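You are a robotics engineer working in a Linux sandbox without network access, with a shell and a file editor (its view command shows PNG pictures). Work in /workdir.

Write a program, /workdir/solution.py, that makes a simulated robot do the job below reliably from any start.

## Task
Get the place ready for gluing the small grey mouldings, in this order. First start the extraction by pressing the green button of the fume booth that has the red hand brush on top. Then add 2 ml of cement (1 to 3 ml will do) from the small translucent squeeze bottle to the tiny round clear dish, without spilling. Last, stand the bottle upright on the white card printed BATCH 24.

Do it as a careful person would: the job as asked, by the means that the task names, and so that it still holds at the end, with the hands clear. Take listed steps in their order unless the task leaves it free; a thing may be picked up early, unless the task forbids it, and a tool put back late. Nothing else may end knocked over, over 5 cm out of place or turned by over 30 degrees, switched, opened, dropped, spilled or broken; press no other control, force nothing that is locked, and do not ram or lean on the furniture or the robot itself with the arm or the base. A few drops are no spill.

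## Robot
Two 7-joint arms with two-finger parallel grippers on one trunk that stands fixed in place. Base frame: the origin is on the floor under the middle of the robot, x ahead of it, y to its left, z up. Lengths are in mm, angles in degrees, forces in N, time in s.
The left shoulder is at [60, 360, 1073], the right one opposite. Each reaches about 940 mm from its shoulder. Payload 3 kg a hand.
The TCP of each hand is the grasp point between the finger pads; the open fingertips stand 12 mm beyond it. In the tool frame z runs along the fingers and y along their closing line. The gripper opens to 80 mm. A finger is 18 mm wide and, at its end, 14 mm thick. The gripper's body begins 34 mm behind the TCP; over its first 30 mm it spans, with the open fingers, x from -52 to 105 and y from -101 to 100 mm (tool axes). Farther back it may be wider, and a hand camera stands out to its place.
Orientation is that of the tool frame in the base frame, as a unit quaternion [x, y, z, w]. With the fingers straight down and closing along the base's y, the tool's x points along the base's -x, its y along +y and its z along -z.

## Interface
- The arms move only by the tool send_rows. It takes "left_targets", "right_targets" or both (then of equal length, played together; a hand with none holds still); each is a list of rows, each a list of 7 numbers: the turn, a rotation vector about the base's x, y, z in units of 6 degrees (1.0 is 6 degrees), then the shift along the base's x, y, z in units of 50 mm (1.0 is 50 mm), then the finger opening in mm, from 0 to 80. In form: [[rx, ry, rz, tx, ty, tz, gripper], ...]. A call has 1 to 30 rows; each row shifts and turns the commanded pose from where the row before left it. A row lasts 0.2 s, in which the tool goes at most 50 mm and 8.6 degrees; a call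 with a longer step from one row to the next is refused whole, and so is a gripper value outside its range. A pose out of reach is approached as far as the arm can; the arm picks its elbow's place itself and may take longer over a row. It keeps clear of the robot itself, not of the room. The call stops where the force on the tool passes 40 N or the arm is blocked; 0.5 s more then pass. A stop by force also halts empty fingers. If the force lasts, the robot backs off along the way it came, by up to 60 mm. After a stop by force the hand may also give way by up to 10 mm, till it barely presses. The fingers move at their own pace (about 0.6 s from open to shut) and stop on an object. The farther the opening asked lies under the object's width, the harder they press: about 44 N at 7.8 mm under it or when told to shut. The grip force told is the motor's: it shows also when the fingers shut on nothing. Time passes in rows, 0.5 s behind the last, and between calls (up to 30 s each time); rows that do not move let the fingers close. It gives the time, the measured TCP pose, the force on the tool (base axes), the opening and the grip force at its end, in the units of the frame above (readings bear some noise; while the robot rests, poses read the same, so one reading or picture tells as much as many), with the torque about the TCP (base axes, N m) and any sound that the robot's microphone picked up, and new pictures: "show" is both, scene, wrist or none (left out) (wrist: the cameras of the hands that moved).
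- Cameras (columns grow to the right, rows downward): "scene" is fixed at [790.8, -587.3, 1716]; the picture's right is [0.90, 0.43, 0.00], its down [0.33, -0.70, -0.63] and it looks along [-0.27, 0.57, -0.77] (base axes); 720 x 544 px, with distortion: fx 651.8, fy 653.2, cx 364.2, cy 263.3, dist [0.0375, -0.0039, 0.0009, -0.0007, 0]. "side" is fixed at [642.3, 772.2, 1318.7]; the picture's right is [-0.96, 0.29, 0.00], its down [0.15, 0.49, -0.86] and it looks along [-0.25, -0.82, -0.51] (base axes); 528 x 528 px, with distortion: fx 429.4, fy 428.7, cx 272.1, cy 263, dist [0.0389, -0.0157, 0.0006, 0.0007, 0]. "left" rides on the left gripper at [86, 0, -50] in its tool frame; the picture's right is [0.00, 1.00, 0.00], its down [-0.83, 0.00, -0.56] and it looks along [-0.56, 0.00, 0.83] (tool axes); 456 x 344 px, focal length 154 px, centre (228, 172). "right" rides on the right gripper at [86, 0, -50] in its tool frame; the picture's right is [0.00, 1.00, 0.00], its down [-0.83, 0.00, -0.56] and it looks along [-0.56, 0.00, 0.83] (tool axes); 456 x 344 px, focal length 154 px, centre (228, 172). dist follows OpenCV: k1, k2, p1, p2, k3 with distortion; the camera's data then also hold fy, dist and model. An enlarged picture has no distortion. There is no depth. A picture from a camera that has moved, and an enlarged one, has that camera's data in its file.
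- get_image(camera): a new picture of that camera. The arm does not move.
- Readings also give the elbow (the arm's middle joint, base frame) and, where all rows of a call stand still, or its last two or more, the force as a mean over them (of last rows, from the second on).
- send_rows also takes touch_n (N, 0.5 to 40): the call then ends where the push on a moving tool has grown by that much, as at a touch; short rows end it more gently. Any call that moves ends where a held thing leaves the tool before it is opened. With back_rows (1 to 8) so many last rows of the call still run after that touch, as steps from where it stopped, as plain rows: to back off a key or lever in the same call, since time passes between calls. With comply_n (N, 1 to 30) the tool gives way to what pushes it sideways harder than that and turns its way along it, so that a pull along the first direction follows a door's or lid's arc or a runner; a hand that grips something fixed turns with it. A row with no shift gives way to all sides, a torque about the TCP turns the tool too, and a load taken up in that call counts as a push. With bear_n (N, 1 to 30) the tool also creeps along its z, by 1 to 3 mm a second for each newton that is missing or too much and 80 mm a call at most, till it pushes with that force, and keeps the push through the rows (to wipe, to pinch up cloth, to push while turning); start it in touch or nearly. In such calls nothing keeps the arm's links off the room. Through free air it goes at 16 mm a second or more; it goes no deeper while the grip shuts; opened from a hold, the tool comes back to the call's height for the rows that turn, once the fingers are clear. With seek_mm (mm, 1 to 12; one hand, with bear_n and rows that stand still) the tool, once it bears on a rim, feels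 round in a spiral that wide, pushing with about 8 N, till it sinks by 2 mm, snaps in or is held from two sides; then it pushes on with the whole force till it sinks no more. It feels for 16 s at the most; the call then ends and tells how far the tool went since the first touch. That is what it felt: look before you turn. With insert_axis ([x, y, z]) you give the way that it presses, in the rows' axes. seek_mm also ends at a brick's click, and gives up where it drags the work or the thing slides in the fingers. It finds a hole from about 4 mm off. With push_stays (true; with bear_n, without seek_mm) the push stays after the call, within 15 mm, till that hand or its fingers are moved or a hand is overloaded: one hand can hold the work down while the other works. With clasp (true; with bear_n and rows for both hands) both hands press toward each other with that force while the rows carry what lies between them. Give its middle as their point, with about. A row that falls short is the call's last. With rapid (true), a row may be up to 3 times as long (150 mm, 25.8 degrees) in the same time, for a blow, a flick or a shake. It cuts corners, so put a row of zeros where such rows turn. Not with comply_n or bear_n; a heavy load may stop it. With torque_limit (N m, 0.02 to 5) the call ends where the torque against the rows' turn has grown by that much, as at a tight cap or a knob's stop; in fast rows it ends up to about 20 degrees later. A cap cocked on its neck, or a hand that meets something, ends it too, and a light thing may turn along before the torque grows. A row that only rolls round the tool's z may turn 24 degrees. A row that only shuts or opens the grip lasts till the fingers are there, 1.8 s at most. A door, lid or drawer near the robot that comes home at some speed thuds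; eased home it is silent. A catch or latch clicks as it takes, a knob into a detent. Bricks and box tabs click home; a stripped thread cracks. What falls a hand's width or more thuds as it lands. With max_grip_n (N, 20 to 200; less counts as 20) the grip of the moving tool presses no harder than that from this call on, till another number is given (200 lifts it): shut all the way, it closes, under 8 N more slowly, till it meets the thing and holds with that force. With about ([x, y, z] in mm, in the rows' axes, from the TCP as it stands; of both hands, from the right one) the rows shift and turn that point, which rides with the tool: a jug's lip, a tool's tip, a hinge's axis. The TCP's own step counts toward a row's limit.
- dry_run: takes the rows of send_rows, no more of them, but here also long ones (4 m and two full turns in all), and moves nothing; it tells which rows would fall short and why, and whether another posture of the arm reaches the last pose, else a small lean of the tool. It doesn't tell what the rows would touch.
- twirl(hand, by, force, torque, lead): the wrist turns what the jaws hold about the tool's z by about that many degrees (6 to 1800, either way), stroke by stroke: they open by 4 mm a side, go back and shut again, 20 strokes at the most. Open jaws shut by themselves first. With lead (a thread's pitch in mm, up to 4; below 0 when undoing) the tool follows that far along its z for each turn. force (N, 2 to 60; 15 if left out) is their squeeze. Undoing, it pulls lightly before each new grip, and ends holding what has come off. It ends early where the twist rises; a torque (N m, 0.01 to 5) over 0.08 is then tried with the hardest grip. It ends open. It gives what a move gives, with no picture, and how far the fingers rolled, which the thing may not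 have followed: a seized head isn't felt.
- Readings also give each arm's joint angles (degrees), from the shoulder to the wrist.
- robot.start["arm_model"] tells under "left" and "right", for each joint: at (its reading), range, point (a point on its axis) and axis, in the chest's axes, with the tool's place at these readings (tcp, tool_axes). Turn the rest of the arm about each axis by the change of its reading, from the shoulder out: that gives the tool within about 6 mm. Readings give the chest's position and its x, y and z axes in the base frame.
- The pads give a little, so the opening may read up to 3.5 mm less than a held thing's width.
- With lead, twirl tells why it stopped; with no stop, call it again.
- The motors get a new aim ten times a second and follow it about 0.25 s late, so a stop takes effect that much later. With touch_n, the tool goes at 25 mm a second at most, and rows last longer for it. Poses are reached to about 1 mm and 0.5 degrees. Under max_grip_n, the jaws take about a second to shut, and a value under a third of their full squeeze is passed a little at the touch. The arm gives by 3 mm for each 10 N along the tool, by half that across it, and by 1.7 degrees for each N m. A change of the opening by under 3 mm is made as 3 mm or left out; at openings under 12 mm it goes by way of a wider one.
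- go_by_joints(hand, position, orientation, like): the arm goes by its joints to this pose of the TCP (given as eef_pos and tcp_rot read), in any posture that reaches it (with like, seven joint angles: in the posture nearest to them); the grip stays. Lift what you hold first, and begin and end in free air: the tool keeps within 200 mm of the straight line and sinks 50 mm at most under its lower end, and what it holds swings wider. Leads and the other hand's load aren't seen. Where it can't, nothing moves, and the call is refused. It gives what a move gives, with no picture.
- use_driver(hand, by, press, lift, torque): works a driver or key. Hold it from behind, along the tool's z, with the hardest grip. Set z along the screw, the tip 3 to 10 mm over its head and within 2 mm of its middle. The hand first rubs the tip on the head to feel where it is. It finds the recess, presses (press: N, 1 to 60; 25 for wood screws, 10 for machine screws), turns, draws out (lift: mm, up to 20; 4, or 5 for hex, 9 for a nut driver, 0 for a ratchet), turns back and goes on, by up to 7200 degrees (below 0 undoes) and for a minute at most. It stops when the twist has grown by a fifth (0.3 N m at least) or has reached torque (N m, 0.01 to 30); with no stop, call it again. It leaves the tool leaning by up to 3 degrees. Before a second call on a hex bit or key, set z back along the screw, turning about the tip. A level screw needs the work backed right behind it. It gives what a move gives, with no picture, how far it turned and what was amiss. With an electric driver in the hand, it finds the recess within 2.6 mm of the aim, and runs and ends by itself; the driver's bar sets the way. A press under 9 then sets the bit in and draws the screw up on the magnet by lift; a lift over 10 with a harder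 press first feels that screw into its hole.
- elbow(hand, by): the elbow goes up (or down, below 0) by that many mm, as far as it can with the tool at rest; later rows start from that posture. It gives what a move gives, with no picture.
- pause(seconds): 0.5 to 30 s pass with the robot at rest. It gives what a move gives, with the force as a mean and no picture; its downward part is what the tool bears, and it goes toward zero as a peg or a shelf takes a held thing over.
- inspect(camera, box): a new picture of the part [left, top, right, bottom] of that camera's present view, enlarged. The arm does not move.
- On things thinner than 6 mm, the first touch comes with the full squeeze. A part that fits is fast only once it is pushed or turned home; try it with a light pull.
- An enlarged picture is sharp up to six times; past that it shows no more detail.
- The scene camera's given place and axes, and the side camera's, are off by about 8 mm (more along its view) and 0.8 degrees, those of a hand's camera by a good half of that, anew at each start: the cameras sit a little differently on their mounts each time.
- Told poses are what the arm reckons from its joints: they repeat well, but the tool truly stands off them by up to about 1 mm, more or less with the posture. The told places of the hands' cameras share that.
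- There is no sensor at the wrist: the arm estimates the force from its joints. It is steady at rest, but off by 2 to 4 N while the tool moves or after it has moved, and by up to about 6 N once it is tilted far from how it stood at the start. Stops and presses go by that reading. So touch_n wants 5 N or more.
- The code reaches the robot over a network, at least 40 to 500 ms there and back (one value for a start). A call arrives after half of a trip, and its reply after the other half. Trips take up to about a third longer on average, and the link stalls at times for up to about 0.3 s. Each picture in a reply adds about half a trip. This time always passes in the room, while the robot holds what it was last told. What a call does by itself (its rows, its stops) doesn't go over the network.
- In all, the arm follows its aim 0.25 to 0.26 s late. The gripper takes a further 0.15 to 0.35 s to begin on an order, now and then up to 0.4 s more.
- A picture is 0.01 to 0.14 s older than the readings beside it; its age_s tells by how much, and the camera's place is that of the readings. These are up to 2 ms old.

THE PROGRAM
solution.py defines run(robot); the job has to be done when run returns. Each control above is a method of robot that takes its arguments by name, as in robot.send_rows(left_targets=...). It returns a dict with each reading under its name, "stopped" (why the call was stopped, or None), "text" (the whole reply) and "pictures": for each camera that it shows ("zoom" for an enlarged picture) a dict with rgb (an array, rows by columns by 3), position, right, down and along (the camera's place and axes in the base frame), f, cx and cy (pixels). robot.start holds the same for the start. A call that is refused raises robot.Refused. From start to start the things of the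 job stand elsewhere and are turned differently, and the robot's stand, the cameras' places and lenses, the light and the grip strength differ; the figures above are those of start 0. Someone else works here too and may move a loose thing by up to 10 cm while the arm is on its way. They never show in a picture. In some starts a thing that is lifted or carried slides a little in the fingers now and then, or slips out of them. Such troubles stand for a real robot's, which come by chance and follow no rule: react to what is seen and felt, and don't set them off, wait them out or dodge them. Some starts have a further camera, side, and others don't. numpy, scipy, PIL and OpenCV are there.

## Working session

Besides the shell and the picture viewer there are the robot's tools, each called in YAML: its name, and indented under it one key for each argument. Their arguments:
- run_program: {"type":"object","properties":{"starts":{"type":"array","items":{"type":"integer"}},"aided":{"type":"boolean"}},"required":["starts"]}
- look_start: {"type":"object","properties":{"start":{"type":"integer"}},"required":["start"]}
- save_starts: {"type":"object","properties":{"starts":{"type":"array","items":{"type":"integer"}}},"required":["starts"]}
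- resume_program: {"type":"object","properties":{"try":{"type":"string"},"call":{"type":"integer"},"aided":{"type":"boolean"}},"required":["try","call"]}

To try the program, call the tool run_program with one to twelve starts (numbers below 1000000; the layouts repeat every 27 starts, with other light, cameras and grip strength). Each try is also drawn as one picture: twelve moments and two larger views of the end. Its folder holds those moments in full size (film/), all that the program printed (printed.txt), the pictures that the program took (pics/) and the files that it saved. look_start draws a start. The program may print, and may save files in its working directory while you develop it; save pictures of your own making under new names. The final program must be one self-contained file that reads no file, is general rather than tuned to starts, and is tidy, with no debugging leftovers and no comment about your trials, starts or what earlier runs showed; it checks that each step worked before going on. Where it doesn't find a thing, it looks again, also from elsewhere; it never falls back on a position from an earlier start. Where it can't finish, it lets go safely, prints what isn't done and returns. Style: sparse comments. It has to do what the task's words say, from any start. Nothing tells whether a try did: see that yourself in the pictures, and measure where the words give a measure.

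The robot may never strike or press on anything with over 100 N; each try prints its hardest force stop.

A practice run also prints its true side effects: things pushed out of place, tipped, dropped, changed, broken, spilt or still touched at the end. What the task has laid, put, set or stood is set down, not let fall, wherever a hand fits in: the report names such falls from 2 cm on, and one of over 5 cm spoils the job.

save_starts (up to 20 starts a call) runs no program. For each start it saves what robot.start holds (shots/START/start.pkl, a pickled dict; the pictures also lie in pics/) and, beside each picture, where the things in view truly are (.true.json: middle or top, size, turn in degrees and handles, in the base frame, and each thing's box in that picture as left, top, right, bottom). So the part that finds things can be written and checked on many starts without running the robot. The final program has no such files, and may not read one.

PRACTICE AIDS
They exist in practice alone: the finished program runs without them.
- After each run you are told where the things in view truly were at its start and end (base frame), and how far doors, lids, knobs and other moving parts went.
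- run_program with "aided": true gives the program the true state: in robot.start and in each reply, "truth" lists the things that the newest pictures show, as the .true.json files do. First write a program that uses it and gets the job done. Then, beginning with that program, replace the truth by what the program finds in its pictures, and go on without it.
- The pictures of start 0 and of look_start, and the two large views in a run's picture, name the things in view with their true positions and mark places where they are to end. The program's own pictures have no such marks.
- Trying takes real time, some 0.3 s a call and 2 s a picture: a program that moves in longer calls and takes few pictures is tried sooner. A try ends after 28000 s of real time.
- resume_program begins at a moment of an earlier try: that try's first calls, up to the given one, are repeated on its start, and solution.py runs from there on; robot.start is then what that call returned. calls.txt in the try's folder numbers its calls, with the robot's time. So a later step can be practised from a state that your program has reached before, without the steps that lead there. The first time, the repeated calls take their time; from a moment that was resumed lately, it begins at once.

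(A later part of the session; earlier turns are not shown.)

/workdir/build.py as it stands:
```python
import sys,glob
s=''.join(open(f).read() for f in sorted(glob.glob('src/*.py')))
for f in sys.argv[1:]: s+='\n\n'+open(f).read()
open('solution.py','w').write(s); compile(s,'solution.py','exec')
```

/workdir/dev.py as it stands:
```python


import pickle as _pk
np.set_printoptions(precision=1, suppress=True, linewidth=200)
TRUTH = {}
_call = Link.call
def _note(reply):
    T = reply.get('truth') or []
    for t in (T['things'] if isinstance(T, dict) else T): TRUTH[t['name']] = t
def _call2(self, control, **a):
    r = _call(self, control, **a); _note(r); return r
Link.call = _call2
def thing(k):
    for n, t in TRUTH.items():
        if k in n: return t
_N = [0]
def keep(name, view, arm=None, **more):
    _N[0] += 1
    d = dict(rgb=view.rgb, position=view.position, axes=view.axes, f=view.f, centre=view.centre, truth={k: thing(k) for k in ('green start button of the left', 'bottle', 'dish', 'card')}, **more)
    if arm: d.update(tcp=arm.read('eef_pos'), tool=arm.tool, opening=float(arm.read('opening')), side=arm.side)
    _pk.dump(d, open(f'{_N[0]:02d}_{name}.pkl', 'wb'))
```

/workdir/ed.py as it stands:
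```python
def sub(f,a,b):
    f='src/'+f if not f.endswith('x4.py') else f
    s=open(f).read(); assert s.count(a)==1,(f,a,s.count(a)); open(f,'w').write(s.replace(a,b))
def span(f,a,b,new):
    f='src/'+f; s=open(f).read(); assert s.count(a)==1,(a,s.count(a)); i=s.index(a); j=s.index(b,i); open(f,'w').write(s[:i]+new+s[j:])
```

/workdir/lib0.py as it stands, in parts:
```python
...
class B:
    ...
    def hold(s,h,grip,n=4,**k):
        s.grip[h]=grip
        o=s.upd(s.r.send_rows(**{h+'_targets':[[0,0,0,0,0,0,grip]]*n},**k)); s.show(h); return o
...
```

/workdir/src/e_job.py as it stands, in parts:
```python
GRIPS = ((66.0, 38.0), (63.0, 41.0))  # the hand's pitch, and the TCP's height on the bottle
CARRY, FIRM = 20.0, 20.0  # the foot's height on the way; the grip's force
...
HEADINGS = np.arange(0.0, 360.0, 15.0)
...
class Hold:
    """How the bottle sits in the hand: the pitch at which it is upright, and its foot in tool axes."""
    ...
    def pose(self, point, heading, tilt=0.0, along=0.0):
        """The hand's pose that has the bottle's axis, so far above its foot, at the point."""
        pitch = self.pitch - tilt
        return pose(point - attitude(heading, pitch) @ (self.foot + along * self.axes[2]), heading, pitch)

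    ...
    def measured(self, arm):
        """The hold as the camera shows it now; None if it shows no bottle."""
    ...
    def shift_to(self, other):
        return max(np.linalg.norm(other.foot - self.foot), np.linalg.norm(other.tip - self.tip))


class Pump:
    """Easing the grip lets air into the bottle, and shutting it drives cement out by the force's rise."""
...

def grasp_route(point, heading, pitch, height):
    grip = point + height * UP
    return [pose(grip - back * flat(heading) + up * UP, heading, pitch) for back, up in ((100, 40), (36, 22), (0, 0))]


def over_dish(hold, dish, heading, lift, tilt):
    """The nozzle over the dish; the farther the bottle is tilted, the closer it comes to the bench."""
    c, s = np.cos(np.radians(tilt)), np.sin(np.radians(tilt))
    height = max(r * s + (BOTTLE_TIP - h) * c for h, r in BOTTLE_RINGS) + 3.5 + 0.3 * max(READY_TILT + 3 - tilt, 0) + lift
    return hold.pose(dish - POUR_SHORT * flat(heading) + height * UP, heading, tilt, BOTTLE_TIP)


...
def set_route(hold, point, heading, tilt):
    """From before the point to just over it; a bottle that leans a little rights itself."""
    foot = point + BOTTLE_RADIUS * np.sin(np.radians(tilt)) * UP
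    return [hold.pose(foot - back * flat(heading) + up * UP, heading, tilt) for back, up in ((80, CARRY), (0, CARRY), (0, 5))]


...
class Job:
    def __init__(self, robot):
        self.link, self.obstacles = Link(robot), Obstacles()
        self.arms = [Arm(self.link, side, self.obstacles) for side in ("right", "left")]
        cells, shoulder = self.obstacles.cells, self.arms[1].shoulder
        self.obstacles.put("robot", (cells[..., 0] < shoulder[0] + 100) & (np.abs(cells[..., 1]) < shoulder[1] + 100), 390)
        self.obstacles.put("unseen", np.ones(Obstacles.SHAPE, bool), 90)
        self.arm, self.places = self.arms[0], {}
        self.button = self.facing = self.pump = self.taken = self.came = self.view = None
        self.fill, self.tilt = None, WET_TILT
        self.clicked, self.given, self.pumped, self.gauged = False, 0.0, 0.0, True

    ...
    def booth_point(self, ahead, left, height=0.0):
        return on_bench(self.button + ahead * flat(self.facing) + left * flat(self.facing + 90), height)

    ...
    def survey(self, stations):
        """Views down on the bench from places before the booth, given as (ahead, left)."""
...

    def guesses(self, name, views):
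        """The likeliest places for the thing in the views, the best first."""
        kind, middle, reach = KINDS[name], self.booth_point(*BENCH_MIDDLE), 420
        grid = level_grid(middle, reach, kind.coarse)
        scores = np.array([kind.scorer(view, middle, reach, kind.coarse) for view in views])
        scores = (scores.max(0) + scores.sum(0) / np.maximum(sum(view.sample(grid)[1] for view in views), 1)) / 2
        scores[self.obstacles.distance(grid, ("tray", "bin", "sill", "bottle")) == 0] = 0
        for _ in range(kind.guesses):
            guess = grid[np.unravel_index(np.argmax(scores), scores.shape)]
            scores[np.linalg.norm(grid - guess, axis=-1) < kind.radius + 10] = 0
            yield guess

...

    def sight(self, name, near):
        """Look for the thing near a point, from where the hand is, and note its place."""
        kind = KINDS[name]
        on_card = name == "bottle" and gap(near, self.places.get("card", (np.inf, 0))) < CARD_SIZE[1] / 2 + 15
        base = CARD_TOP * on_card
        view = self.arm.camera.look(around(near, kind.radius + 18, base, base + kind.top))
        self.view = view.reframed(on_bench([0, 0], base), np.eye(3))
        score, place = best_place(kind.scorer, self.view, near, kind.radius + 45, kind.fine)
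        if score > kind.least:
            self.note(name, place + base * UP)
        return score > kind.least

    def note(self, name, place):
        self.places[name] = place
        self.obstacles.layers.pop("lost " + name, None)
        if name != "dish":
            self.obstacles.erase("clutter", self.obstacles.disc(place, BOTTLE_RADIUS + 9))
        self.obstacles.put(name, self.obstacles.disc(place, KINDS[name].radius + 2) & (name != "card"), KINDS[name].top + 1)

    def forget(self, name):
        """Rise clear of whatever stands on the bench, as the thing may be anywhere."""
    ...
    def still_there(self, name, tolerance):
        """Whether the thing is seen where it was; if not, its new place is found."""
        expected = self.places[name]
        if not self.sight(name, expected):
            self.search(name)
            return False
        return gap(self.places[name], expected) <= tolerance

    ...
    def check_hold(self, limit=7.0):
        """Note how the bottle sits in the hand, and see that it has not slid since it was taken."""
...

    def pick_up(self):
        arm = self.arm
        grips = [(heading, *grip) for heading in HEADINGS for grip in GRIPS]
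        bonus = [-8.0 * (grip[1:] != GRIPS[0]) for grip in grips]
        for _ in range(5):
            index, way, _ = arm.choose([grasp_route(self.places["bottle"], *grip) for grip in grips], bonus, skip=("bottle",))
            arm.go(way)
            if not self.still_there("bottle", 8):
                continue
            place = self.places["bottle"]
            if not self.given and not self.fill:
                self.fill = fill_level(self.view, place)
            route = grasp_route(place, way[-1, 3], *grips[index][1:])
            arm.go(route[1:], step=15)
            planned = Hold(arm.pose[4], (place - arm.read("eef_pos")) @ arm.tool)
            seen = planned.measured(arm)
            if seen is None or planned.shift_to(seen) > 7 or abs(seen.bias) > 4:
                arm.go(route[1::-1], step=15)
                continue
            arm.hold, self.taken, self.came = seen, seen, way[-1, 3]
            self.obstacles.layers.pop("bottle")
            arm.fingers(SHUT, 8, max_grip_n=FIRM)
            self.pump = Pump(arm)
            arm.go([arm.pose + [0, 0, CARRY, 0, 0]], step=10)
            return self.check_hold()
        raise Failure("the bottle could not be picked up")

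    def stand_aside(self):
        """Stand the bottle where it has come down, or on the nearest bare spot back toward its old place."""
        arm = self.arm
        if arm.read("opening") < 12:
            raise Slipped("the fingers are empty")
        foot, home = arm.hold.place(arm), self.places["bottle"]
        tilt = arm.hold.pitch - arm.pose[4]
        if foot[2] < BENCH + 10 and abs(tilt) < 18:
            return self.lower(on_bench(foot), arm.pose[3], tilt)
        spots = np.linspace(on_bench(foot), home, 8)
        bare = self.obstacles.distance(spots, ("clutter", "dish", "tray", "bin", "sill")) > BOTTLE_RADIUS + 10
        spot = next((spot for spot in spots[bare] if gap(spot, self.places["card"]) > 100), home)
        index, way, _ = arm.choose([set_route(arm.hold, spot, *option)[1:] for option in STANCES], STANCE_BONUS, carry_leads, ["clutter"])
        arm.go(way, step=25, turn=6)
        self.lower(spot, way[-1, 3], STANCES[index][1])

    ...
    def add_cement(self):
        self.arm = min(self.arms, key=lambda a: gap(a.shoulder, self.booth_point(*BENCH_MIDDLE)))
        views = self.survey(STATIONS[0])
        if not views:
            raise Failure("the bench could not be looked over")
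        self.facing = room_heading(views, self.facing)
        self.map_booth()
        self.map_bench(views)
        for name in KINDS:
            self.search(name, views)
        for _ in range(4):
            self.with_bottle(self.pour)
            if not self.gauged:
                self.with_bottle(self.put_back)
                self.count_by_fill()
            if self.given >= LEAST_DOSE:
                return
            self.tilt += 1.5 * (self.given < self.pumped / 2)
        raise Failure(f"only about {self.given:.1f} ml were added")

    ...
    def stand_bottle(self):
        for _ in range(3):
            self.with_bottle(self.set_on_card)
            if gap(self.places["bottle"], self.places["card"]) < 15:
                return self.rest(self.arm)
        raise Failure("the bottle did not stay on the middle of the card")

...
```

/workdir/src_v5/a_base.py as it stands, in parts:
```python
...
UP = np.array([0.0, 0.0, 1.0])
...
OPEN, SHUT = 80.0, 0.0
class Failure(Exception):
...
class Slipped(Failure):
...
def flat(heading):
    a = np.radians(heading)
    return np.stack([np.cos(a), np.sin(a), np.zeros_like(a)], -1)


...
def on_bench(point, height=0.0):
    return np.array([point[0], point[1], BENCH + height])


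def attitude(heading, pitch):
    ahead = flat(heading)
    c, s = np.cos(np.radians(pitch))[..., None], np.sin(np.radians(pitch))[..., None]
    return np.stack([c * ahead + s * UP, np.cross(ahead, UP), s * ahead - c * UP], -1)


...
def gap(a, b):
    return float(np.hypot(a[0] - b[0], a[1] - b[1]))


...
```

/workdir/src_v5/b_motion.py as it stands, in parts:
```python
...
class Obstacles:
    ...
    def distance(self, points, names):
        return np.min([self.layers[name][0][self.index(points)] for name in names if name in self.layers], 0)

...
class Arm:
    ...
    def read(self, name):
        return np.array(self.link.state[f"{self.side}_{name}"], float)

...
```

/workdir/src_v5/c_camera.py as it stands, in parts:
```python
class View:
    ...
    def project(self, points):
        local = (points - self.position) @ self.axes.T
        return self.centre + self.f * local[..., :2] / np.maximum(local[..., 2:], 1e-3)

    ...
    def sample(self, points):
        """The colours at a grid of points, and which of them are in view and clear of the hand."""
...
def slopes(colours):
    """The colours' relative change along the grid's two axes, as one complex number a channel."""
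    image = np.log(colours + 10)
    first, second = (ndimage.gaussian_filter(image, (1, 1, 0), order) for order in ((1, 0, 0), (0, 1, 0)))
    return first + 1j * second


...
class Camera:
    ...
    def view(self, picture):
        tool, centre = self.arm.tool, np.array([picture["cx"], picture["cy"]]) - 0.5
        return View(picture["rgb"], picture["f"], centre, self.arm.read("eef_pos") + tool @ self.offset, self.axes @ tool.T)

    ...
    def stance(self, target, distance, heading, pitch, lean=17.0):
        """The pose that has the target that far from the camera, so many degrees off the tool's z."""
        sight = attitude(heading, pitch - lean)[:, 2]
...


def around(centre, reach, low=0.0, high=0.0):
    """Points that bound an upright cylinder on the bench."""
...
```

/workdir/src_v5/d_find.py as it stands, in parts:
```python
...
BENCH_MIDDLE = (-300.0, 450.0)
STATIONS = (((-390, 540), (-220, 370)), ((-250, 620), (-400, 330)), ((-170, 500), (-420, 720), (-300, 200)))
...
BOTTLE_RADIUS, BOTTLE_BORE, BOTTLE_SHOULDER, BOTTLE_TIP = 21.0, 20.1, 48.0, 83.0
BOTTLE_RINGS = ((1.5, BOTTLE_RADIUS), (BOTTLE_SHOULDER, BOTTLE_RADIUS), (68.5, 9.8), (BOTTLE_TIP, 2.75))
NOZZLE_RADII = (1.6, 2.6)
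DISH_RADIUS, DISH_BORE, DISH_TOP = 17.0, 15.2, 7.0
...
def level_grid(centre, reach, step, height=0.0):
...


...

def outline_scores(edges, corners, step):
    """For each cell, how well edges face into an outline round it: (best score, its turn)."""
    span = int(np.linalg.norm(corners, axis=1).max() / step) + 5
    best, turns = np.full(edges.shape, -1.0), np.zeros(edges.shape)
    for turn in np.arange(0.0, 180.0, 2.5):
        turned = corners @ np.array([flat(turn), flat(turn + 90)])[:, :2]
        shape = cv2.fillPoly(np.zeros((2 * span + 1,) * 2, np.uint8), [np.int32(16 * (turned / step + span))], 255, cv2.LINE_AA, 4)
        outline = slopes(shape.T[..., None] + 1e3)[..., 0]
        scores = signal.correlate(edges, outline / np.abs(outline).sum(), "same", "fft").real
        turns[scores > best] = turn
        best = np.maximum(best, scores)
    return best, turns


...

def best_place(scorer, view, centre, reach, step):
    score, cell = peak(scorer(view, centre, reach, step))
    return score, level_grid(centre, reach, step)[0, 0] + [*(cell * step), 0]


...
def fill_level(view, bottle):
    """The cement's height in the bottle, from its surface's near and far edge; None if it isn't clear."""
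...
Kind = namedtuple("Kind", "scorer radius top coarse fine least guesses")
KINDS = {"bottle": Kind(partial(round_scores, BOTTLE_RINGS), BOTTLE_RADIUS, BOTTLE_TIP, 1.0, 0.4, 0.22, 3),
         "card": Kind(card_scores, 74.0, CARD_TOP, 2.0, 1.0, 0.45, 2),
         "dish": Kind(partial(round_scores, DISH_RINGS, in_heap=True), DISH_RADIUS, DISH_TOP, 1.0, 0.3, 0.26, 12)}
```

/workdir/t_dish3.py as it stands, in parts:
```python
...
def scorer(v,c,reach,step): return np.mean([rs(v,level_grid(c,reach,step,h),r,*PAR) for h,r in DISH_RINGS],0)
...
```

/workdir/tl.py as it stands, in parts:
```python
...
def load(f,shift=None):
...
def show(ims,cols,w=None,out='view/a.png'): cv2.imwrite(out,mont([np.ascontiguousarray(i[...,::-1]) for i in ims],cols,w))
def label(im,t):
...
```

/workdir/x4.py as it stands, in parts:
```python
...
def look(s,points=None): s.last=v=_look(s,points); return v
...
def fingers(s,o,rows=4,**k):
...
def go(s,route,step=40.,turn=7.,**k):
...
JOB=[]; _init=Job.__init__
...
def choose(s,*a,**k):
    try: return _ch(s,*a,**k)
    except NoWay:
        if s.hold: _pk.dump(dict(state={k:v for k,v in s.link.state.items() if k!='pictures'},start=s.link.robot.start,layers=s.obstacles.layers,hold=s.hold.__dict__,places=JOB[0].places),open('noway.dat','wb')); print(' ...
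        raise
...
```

View /workdir/view/a.png

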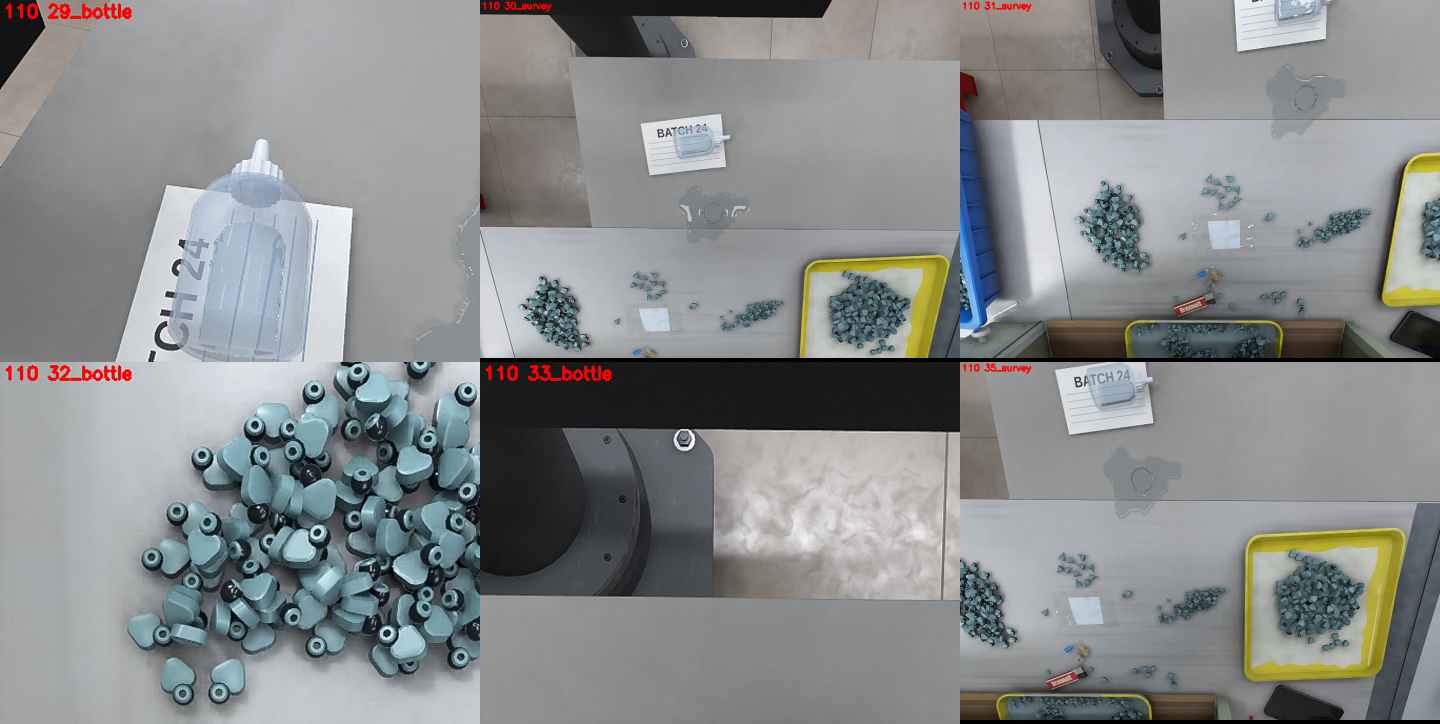

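```bash
cd /workdir && python - <<'EOF'
from ed import *
sub('d_find.py','''def outline_scores(edges, corners, step):''','''def outline_scores(edges, corners, step, period):''')
sub('d_find.py','''for turn in np.arange(0.0, 180.0, 2.5):''','''for turn in np.arange(0.0, period, 2.5):''')
sub('d_find.py','''corners, step)
    grey''','''corners, step, 180)
    grey''')
sub('d_find.py','''def best_place(''','''def fallen_fit(view, centre, reach, step):
    """How well the bluish outline of a lying bottle fits round each point, and where its nozzle points."""
    colours, seen = view.sample(level_grid(centre, reach, step, BOTTLE_RADIUS))
    edges = slopes(colours) @ [-1.0, 0.0, 1.0]
    corners = np.vstack([BOTTLE_PROFILE, BOTTLE_PROFILE[::-1] * [1, -1]]) - [BOTTLE_TIP / 2, 0]
    return outline_scores(seen * edges / (np.abs(edges) + 0.006), corners, step, 360)


def best_place(''')
sub('d_find.py','''NOZZLE_RADII =''','''BOTTLE_PROFILE = np.array([(0, 18), (3, 21), (48, 21), (55, 18), (61.5, 9.8), (68.5, 9.8), (68.5, 4), (83, 2.75)])
NOZZLE_RADII =''')
EOF
cat > t_ly.py <<'EOF'
from tl import *
ims=[]
for f in sys.argv[1:]:
    v=load(f); t=v.d['truth']['bottle']; c=on_bench(t['centre']) if t else on_bench(v.d['near'])
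    far='survey' in f
    step,reach=(2.,300) if far else (.8,100)
    if not far and 'near' in v.d: c0=on_bench(v.d['near'])
    else: c0=c
    t0=time.time(); s,tu=fallen_fit(v,c0,reach,step); g=level_grid(c0,reach,step)
    i=np.unravel_index(np.argmax(s),s.shape); s2=np.where(np.linalg.norm(g-g[i],axis=-1)>45,s,0)
    print(v.name,'%.2f next %.2f'%(s[i],s2.max()),g[i][:2],tu[i],'true',t and (t['centre'],t['yaw'],t.get('tilt')),'%.1fs'%(time.time()-t0))
    im=np.ascontiguousarray(v.rgb); co=np.vstack([BOTTLE_PROFILE,BOTTLE_PROFILE[::-1]*[1,-1]])-[41.5,0]
    P=g[i]+21*UP+co@np.array([flat(tu[i]),flat(tu[i]+90)]); cv2.polylines(im,[np.int32(v.project(P))],True,(255,0,0),1); ims.append(label(im,v.name))
show(ims,4,400)
EOF
python t_ly.py runs/028_start110/{29_bottle,30_survey,31_survey,32_bottle,35_survey,36_survey,40_survey,41_survey}.pkl
```

```text
110 29_bottle 0.49 next 0.24 [366.2 305.3] 100.0 true ([366.0, 300.0, 773.0], -171.0, 90) 0.7s
110 30_survey 0.68 next 0.48 [364. 302.] 97.5 true ([366.0, 300.0, 773.0], -171.0, 90) 0.5s
110 31_survey 0.41 next 0.41 [440.  64.] 245.0 true ([366.0, 300.0, 773.0], -171.0, 90) 0.5s
110 32_bottle 0.33 next 0.29 [711.7  23.8] 35.0 true ([366.0, 300.0, 773.0], -171.0, 90) 0.5s
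110 35_survey 0.66 next 0.48 [362. 300.] 97.5 true ([366.0, 300.0, 773.0], -171.0, 90) 0.5s
110 36_survey 0.70 next 0.41 [364. 306.] 97.5 true ([366.0, 300.0, 773.0], -171.0, 90) 0.5s
110 40_survey 0.47 next 0.47 [598. 534.] 105.0 true ([366.0, 300.0, 773.0], -171.0, 90) 0.5s
110 41_survey 0.61 next 0.51 [364. 296.] 97.5 true ([366.0, 300.0, 773.0], -171.0, 90) 0.5s
```

View /workdir/view/a.png

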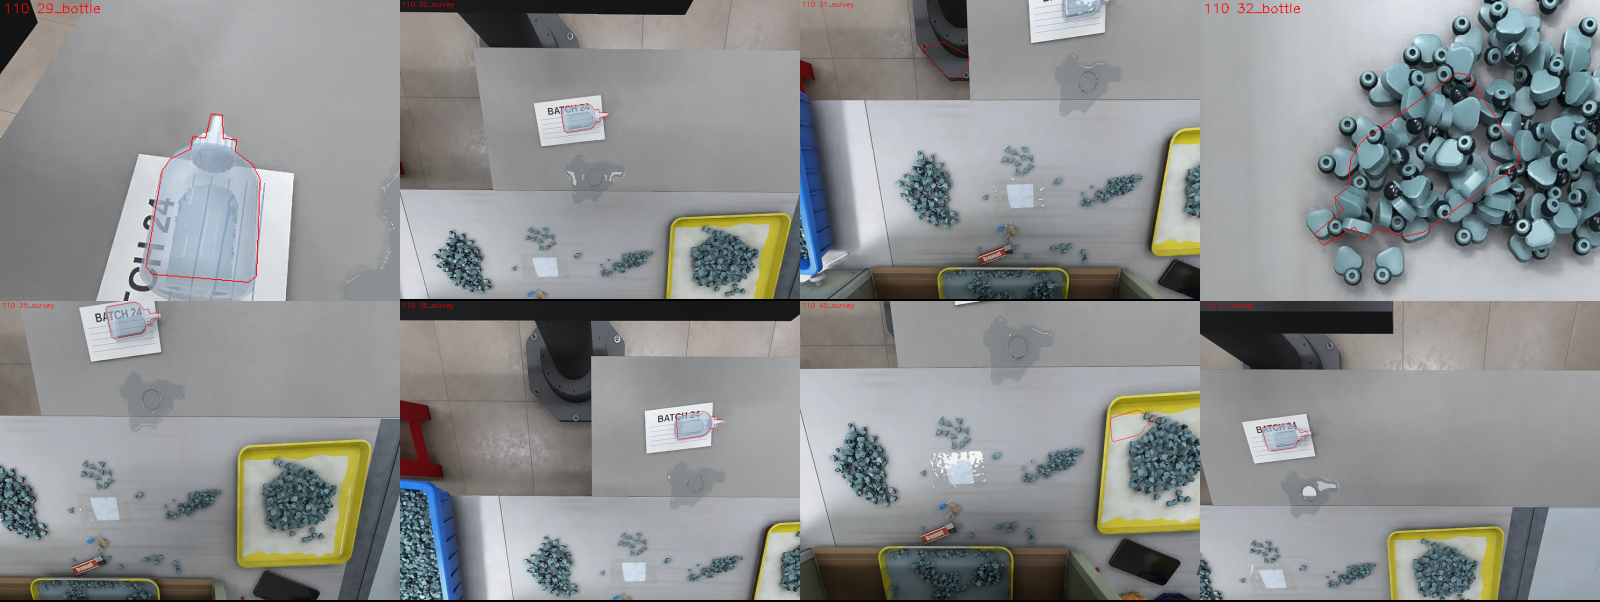

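```bash
cd /workdir && python - <<'EOF'
from ed import *
span('d_find.py','def fallen_fit','def best_place(','''def fallen_fit(view, centre, reach, step):
    """How well a lying bottle's bluish outline fits with its foot at each point, and its heading there."""
    colours, seen = view.sample(level_grid(centre, reach, step, BOTTLE_RADIUS))
    edges = slopes(colours) @ [-1.0, 0.0, 1.0]
    corners = np.vstack([BOTTLE_PROFILE, BOTTLE_PROFILE[::-1] * [1, -1]])
    return outline_scores(seen * edges / (np.abs(edges) + 0.006), corners, step, 360)


''')
sub('d_find.py','''         "card": Kind(''','''         "fallen": Kind(lambda *grid: fallen_fit(*grid)[0], BOTTLE_TIP, 2 * BOTTLE_RADIUS, 2.0, 0.8, 0.5, 3),
         "card": Kind(''')
span('e_job.py','def grasp_route','def over_dish','''def grasp_route(point, heading, tilt, pitch, height):
    """Three poses up to a bottle that stands or lies with its foot at the point, and three that lift it upright."""
    hold, (ahead, _, down) = Hold(pitch, -height * attitude(0.0, pitch)[2]), attitude(heading, -tilt).T
    foot = resting(point, tilt)
    return ([hold.pose(foot - back * ahead - up * down, heading, tilt) for back, up in ((100, 40), (36, 22), (0, 0))]
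            + [hold.pose(resting(point, left) + CARRY * UP, heading, left) for left in (tilt, tilt / 2, 0.0)])


''')
sub('e_job.py','''def grasp_route''','''def resting(point, tilt):
    """The middle of the foot of a tilted bottle whose rim rests at the point's height."""
    return point + BOTTLE_RADIUS * np.sin(np.radians(tilt)) * UP


def grasp_route''')
sub('e_job.py','''    foot = point + BOTTLE_RADIUS * np.sin(np.radians(tilt)) * UP
    return [hold.pose(foot - back''','''    foot = resting(point, tilt)
    return [hold.pose(foot - back''')
sub('e_job.py','self.came = self.view = None','self.came = self.lying = self.view = None')
span('e_job.py','    def guesses(self','    def sight(self','''    def visits(self, name, views):
        """Take the camera over the likeliest places for the thing in the views, one after the other."""
        if not views:
            return
        arm, kind, middle, reach = self.arm, KINDS[name], self.booth_point(*BENCH_MIDDLE), 420
        grid = level_grid(middle, reach, kind.coarse)
        scores = np.array([kind.scorer(view, middle, reach, kind.coarse) for view in views])
        scores = (scores.max(0) + scores.sum(0) / np.maximum(sum(view.sample(grid)[1] for view in views), 1)) / 2
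        scores[self.obstacles.distance(grid, ("tray", "bin", "sill", "bottle")) == 0] = 0
        for _ in range(kind.guesses):
            guess = grid[np.unravel_index(np.argmax(scores), scores.shape)]
            scores[np.linalg.norm(grid - guess, axis=-1) < kind.radius + 10] = 0
            try:
                arm.reach([arm.camera.stance(guess, 200 + kind.top, heading, pitch) for heading in HEADINGS[::2] for pitch in (30, 12)])
            except NoWay:
                continue
            yield guess

    def search(self, name, views=None):
        """Find the thing anywhere on the bench: from high up, then close over each likely place."""
        self.forget(name)
        for stations in STATIONS:
            views = views or self.survey(stations)
            if any(self.sight(name, guess) for guess in self.visits(name, views)):
                return
            if name == "bottle" and any(self.sight_fallen(guess) for guess in self.visits("fallen", views)):
                return
            views = None
        raise Failure(f"the {name} was not found")

    def sight_fallen(self, near):
        """Look for the bottle lying with its foot near a point, and note where its nozzle points."""
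        kind = KINDS["fallen"]
        area = near, kind.radius + 25, kind.fine
        scores, headings = fallen_fit(self.arm.camera.look(around(near, kind.radius + 15, high=kind.top)), *area)
        best = np.unravel_index(np.argmax(scores), scores.shape)
        if scores[best] > kind.least:
            self.note("bottle", level_grid(*area)[best])
            self.lying = headings[best]
        return scores[best] > kind.least

''')
sub('e_job.py','''        if name != "dish":
            self.obstacles.erase''','''        if name == "bottle":
            self.lying = None
        if name != "dish":
            self.obstacles.erase''')
span('e_job.py','    def pick_up(self','    def stand_aside','''    def pick_up(self):
        arm = self.arm
        for _ in range(5):
            tilt, headings = (0.0, HEADINGS) if self.lying is None else (90.0, [self.lying])
            grips = [(heading, tilt, *grip) for heading in headings for grip in GRIPS]
            bonus = [-8.0 * (grip[2:] != GRIPS[0]) for grip in grips]
            index, way, _ = arm.choose([grasp_route(self.places["bottle"], *grip) for grip in grips], bonus, skip=("bottle",))
            arm.go(way)
            if not tilt and not self.still_there("bottle", 8):
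                continue
            place = self.places["bottle"]
            if not (tilt or self.given or self.fill):
                self.fill = fill_level(self.view, place)
            route = grasp_route(place, way[-1, 3], *grips[index][1:])
            arm.go(route[1:3], step=15)
            planned = Hold(arm.pose[4] + tilt, (resting(place, tilt) - arm.read("eef_pos")) @ arm.tool)
            seen = planned.measured(arm)
            if seen is None or planned.shift_to(seen) > 7 or abs(seen.bias) > 4:
                arm.go(route[1::-1], step=15)
                if tilt:
                    self.search("bottle")
                continue
            arm.hold, self.taken, self.came = seen, seen, way[-1, 3]
            self.obstacles.layers.pop("bottle")
            arm.fingers(SHUT, 8, max_grip_n=FIRM)
            self.pump = Pump(arm)
            arm.go(route[3:], step=10, turn=5)
            return self.check_hold()
        raise Failure("the bottle could not be picked up")

''')
sub('e_job.py','''        for name in KINDS:
''','''        for name in ("bottle", "card", "dish"):
''')
sub('e_job.py','''            if gap(self.places["bottle"], self.places["card"]) < 15:''','''            if self.lying is None and gap(self.places["bottle"], self.places["card"]) < 15:''')
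EOF
cat > e.py <<'EOF'
# recovery test: open the fingers once, at some point of the job
_sf=Job.sight_fallen
def sight_fallen(s,near):
    ok=_sf(s,near); keep('fallen',s.arm.camera.last,s.arm,near=near); t=thing('bottle')
    print('FALLEN',ok,ok and (s.places['bottle'][:2],s.lying),t and (t['centre'],t['yaw'],t.get('tilt')),end='| '); return ok
Job.sight_fallen=sight_fallen
ONCE=[1]
_d3=Job.dose
def dose(s,h,l):
    if ONCE:
        ONCE.pop(); k=int(s.places['dish'][0])%3
        s.arm.go([over_dish(s.arm.hold,s.places['dish'],h,l,(80,70,60)[k])],step=10,turn=4); print('DROP',k,end='| ')
        s.arm.fingers(60,5); raise Slipped('test')
    return _d3(s,h,l)
Job.dose=dose
EOF
python build.py dev.py x4.py e.py
```

```text
(no output)
```

run_program:
  starts: [156,159,161,164]
  aided: true

```text
start 156: the program ran to its end; ended at 225 s after 133 calls; force stops 0; side effects: none; picture: runs/061_start156/film.png
truly, at the start (base frame, mm): green start button of the left fume booth middle [844.0, -213.0, 898.0], slid to -0.0 (shut 0.0, open 4.0); squeeze bottle of plastic cement middle [570.0, 308.0, 791.0], turned -175.0 degrees; clear cement dish middle [533.0, 406.0, 753.0], turned 175.0 degrees; batch card middle [308.0, 385.0, 751.0], turned -85.0 degrees; red stop button of the left fume booth middle [844.0, -219.0, 985.0], slid to -0.0 (shut 0.0, open 4.0); cone peg middle [586.0, 204.0, 752.0], turned 150.0 degrees; cone peg middle [606.0, 220.0, 752.0], turned -70.0 degrees; cone peg middle [602.0, 201.0, 752.0], turned 160.0 degrees; cone peg middle [594.0, 187.0, 752.0], turned -30.0 degrees; cone peg middle [620.0, 221.0, 752.0], turned 10.0 degrees; cone peg middle [586.0, 173.0, 752.0], turned 70.0 degrees; cone peg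 middle [615.0, 195.0, 752.0], turned -10.0 degrees; fan speed knob of the left fume booth middle [841.0, -219.0, 820.0], turned to 0.0 degrees (shut 0.0, open 120.0); cone peg middle [607.0, 181.0, 752.0], turned 25.0 degrees; cone peg middle [632.0, 208.0, 752.0], turned -120.0 degrees; plain-headed moulding middle [650.0, 277.0, 754.0], turned -65.0 degrees
truly, at the end (base frame, mm): green start button of the left fume booth middle [844.0, -213.0, 898.0], slid to -0.0 (shut 0.0, open 4.0); squeeze bottle of plastic cement middle [310.0, 384.0, 794.0], turned -90.0 degrees; clear cement dish middle [533.0, 406.0, 753.0], turned 175.0 degrees; batch card middle [308.0, 385.0, 751.0], turned -85.0 degrees
truly, parts that move: green start button of the left fume booth slides from 0 (shut) to 4 (open) mm: -0 at the start, -0 to 3.6 on the way, -0 at the end; red stop button of the left fume booth slides from 0 (shut) to 4 (open) mm: -0 at the start, -0 to -0 on the way, -0 at the end; fan speed knob of the left fume booth turns from 0 (shut) to 120 (open) degrees: 0 at the start, 0 to 0 on the way, 0 at the end
survey| 43 b 0.37 e1.6 | 47 c 0.71 e0.6 | 52 d 0.71 e0.4 | 59 b 0.41 e0.7 | FILL 24.55| .20.0 ...75 d 0.72 e0.5 | DROP 2| (0.1) survey| 101 b NO 0.15 e268.7 d42| 104 b NO 0.20 e109.1 d23| 107 b NO 0.15 e417.2 d54| FALLEN True (array([551.3, 328.6]), np.float64(107.5)) ([538.0, 369.0, 771.0], -164.0, 90)| .19.2 j+0.3 .h2.7 p65 [-35.1  -0.1  15.9]|137 d 0.42 e0.6 | 
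DOSE h105 l0 L None| (12.7) h2.8 p69 [-36.4  -0.3  14. ]|>20.3 (13.0) .>19.9 (13.1) .>20.3 given 1.61/1.61| j+2.4 notouch -0.1| .180 b 0.36 e0.7 | 185 b 0.38 e1.2 | FILL 23.75| 188 b 0.41 e0.9 | .20.0 ......205 c 0.58 e1.4 | ..touch -0.1| .217 b 0.34 e0.7 | 222 b 0.37 e0.4 | FILL 23.95| byfill 0.76| Done: the extraction is on, about 1.3 ml were added, and the bottle stands on the card.

start 159: the program ran to its end; ended at 238 s after 151 calls; force stops 0; side effects: none; picture: runs/061_start159/film.png
truly, at the start (base frame, mm): green start button of the left fume booth middle [894.0, -163.0, 898.0], slid to -0.0 (shut 0.0, open 4.0); squeeze bottle of plastic cement middle [665.0, 434.0, 791.0], turned -159.0 degrees; clear cement dish middle [771.0, 317.0, 753.0], turned 55.0 degrees; batch card middle [445.0, 314.0, 751.0], turned 82.0 degrees; plain-headed moulding middle [700.0, 327.0, 754.0], turned -65.0 degrees; crumpled tape scrap middle [807.0, 236.0, 753.0], turned -125.0 degrees; blue dispensing needle middle [798.0, 218.0, 753.0], turned -148.0 degrees; crumpled tape scrap middle [825.0, 226.0, 753.0], turned -40.0 degrees; plate moulding middle [845.0, 349.0, 752.0], turned 80.0 degrees; plate moulding middle [844.0, 367.0, 752.0], turned -30.0 degrees; plain-headed moulding middle [850.0, 331.0, 754.0], turned 110.0 degrees; sheet of paper with paint spots middle [958.0, 455.0, 1060.0], its own corners [[904.0, 506.0, 1060.0], [912.0, 397.0, 1060.0], [1012.0, 404.0, 1060.0], [1004.0, 513.0, 1060.0]], 100% lying open; black-headed moulding middle [786.0, 105.0, 754.0], turned 110.0 degrees; plate moulding middle [858.0, 358.0, 752.0], turned -80.0 degrees; thumb key of the lighter middle [857.0, 231.0, 756.0], slid to -0.0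 (shut 0.0, open 5.0); beige tray of sorted mouldings middle [717.0, -591.0, 759.0], turned -96.0 degrees
truly, at the end (base frame, mm): green start button of the left fume booth middle [894.0, -163.0, 898.0], slid to -0.0 (shut 0.0, open 4.0); squeeze bottle of plastic cement middle [445.0, 313.0, 794.0], turned 174.0 degrees; clear cement dish middle [771.0, 317.0, 753.0], turned 55.0 degrees; batch card middle [445.0, 314.0, 751.0], turned 82.0 degrees
truly, parts that move: green start button of the left fume booth slides from 0 (shut) to 4 (open) mm: -0 at the start, -0 to 3.8 on the way, -0 at the end; thumb key of the lighter slides from 0 (shut) to 5 (open) mm: -0 at the start, -0 to -0 on the way, -0 at the end; red stop button of the left fume booth slides from 0 (shut) to 4 (open) mm: -0 at the start, -0 to -0 on the way, -0 at the end; fan speed knob of the left fume booth turns from 0 (shut) to 120 (open) degrees: 0 at the start, 0 to 0 on the way, 0 at the end
survey| 40 b 0.43 e0.7 | 44 c 0.78 e0.7 | 49 d 0.71 e0.5 | 52 b 0.39 e0.6 | FILL 24.15| .19.0 j-0.0 ......71 d 0.70 e1.3 | DROP 2| (0.0) survey| 97 b NO 0.14 e179.2 d19| 100 b NO 0.09 e473.1 d46| FALLEN True (array([747.1, 241.2]), np.float64(77.5)) ([756.0, 283.0, 771.0], 167.0, 90)| .19.1 j+1.0 ..127 d 0.38 e0.5 | 
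DOSE h75 l4 L None| (16.1) 19.9 (12.8) .>19.4 (12.3) .>18.7 (12.1) .>18.6 (12.8) .>19.2 given 1.76/1.76| .touch 0.1| .180 b 0.40 e0.3 | 185 b 0.40 e0.2 | FILL 23.15| 196 b 0.40 e0.8 | .19.7 .........217 c 0.65 e0.5 | ..touch 0.6| .228 b 0.40 e0.3 | 233 b 0.41 e0.5 | FILL 23.35| byfill 1.02| Done: the extraction is on, about 1.5 ml were added, and the bottle stands on the card.

start 161: the program ran to its end; ended at 237 s after 156 calls; force stops 0; side effects: none; picture: runs/061_start161/film.png
truly, at the start (base frame, mm): green start button of the left fume booth middle [894.0, -263.0, 898.0], slid to -0.0 (shut 0.0, open 4.0); squeeze bottle of plastic cement middle [653.0, 319.0, 791.0], turned 58.0 degrees; clear cement dish middle [605.0, 19.0, 753.0], turned 63.0 degrees; batch card middle [460.0, 386.0, 751.0], turned 130.0 degrees; cone peg middle [656.0, 170.0, 752.0], turned -70.0 degrees; cone peg middle [636.0, 154.0, 752.0], turned 150.0 degrees; plain-headed moulding middle [700.0, 227.0, 754.0], turned -65.0 degrees; cone peg middle [670.0, 171.0, 752.0], turned 10.0 degrees; cone peg middle [652.0, 151.0, 752.0], turned 160.0 degrees; cone peg middle [644.0, 137.0, 752.0], turned -30.0 degrees; cone peg middle [682.0, 158.0, 752.0], turned -120.0 degrees; cone peg middle [665.0, 145.0, 752.0], turned -10.0 degrees; cone peg middle [636.0, 123.0, 752.0], turned 70.0 degrees; cone peg middle [657.0, 131.0, 752.0], turned 25.0 degrees; cone peg middle [680.0, 142.0, 752.0], turned 110.0 degrees; cone peg middle [659.0, 113.0, 752.0], turned -140.0 degrees
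truly, at the end (base frame, mm): green start button of the left fume booth middle [894.0, -263.0, 898.0], slid to -0.0 (shut 0.0, open 4.0); squeeze bottle of plastic cement middle [460.0, 386.0, 794.0], turned -119.0 degrees; clear cement dish middle [605.0, 19.0, 753.0], turned 63.0 degrees; batch card middle [460.0, 386.0, 751.0], turned 130.0 degrees
truly, parts that move: green start button of the left fume booth slides from 0 (shut) to 4 (open) mm: -0 at the start, -0 to 3.5 on the way, -0 at the end; red stop button of the left fume booth slides from 0 (shut) to 4 (open) mm: -0 at the start, -0 to -0 on the way, -0 at the end; fan speed knob of the left fume booth turns from 0 (shut) to 120 (open) degrees: 0 at the start, 0 to 0 on the way, 0 at the end
survey| 41 b 0.48 e0.5 | 44 c 0.70 e0.5 | 50 d 0.79 e0.4 | 56 b 0.30 e0.8 | FILL 24.4| .20.2 ........82 d 0.76 e0.5 | DROP 2| (0.1) survey| 103 b NO 0.19 e401.5 d26| 105 b NO 0.19 e381.2 d33| 110 b NO 0.13 e273.9 d35| FALLEN True (array([659.2,  71.8]), np.float64(225.0)) ([630.0, 43.0, 771.0], -45.0, 90)| .20.3 j+0.3 .j-0.1 140 d 0.45 e0.3 | 
DOSE h-135 l0 L None| (10.9) .>18.7 (10.4) 19.4 (10.8) .>19.1 (10.9) .>18.5 given 1.76/1.76| .notouch -0.4| .186 b 0.37 e0.7 | 190 b 0.36 e0.8 | FILL None| 192 b 0.33 e0.6 | .18.8 ...........217 c 0.70 e0.9 | ..touch 0.3| .229 b 0.30 e0.2 | 234 b 0.32 e0.1 | FILL 22.65| byfill 2.22| Done: the extraction is on, about 1.8 ml were added, and the bottle stands on the card.

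start 164: the program ran to its end; ended at 107 s after 76 calls; force stops 0; side effects: glue bottle tipped; picture: runs/061_start164/film.png
truly, at the start (base frame, mm): green start button of the left fume booth middle [844.0, -213.0, 898.0], slid to -0.0 (shut 0.0, open 4.0); squeeze bottle of plastic cement middle [562.0, 254.0, 791.0], turned 68.0 degrees; clear cement dish middle [473.0, 316.0, 753.0], turned -9.0 degrees; batch card middle [364.0, 299.0, 751.0], turned 97.0 degrees; sheet of paper with paint spots middle [908.0, 405.0, 1060.0], its own corners [[854.0, 456.0, 1060.0], [862.0, 347.0, 1060.0], [962.0, 354.0, 1060.0], [954.0, 463.0, 1060.0]], 100% lying open; plain-headed moulding middle [650.0, 277.0, 754.0], turned -65.0 degrees; small moulding middle [674.0, 333.0, 752.0], turned -40.0 degrees; cone peg middle [620.0, 222.0, 752.0], turned 10.0 degrees; cone peg middle [586.0, 204.0, 752.0], turned 150.0 degrees; cone peg middle [602.0, 201.0, 752.0], turned 160.0 degrees; cone peg middle [632.0, 208.0, 752.0], turned -120.0 degrees; cone peg middle [630.0, 192.0, 752.0], turned 110.0 degrees; cone peg middle [586.0, 173.0, 752.0], turned 70.0 degrees; cone peg middle [609.0, 163.0, 752.0], turned -140.0 degrees; beige tray of sorted mouldings middle [667.0, -641.0, 759.0], turned -96.0 degrees; cone peg middle [682.0, 127.0, 752.0], turned 50.0 degrees
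truly, at the end (base frame, mm): green start button of the left fume booth middle [844.0, -213.0, 898.0], slid to -0.0 (shut 0.0, open 4.0); squeeze bottle of plastic cement middle [485.0, 347.0, 771.0], turned -15.0 degrees; clear cement dish middle [469.0, 306.0, 753.0], turned -7.0 degrees; batch card middle [364.0, 299.0, 751.0], turned 97.0 degrees
truly, parts that move: green start button of the left fume booth slides from 0 (shut) to 4 (open) mm: -0 at the start, -0 to 3.7 on the way, -0 at the end; red stop button of the left fume booth slides from 0 (shut) to 4 (open) mm: -0 at the start, -0 to -0 on the way, -0 at the end; fan speed knob of the left fume booth turns from 0 (shut) to 120 (open) degrees: 0 at the start, 0 to 0 on the way, 0 at the end; thumb key of the lighter slides from 0 (shut) to 5 (open) mm: -0 at the start, -0 to -0 on the way, -0 at the end
survey| 39 b 0.43 e1.6 | 42 c 0.75 e1.4 | 46 d 0.65 e1.1 | 51 b 0.35 e2.2 | FILL 24.1| .20.3 ..j+1.1 ...70 d 0.66 e1.0 | DROP 2| (0.1) survey| 91 b NO 0.12 e281.5 d22| 95 b NO 0.13 e384.5 d11| 98 b NO 0.13 e32.8 d11| FALLEN True (array([496.4, 386. ]), np.float64(255.0)) ([485.0, 347.0, 771.0], -15.0, 90)| Not done: adding the cement, standing the bottle on the card; no safe way for the arm was found.
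```

```bash
cd /workdir && python - <<'EOF'
from ed import *
sub('x4.py',"        if s.hold: _pk.dump(dict(state={k:v for k,v in s.link.state.items() if k!='pictures'},start=s.link.robot.start,layers=s.obstacles.layers,hold=s.hold.__dict__,places=JOB[0].places),open('noway.dat','wb')); print('NOWAY',end='| ')",
"        if s.hold or k.get('skip')==('bottle',): _pk.dump(dict(state={k:v for k,v in s.link.state.items() if k!='pictures'},start=s.link.robot.start,layers=s.obstacles.layers,hold=s.hold and s.hold.__dict__,places=JOB[0].places,plans=a[0],side=s.side),open('noway.dat','wb')); print('NOWAY',end='| ')")
s=open('e.py').read().replace("k=int(s.places['dish'][0])%3","k=2 if int(s.places['dish'][1])//10==31 else int(s.places['dish'][1])//10%2"); open('e.py','w').write(s)
EOF
python build.py dev.py x4.py e.py; cat t_nw3.py
```

```text
from tl import *
d=pickle.load(open(sys.argv[1],'rb'))
L=d['layers']; print(d['places'],list(L))
o=Obstacles(); o.layers=L
im=np.full(Obstacles.SHAPE+(3,),255,np.uint8)
for n,c in (('unseen',(220,220,220)),('robot',(150,150,150)),('booth',(0,120,0)),('sill',(150,220,150)),('tray',(220,200,0)),('bin',(0,0,255)),('clutter',(0,0,0)),('dish',(255,0,255))):
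    if n in L: im[L[n][0]==0]=c
for n,p in d['places'].items():
    i,j=o.index(p); cv2.circle(im,(int(j),int(i)),7,(255,0,0),1); print(n,{k:round(float(v[0][i,j])) for k,v in L.items()})
im=im[180:400,380:620][::-1,::-1]
show([cv2.resize(im,None,fx=3,fy=3,interpolation=0)],1)
```

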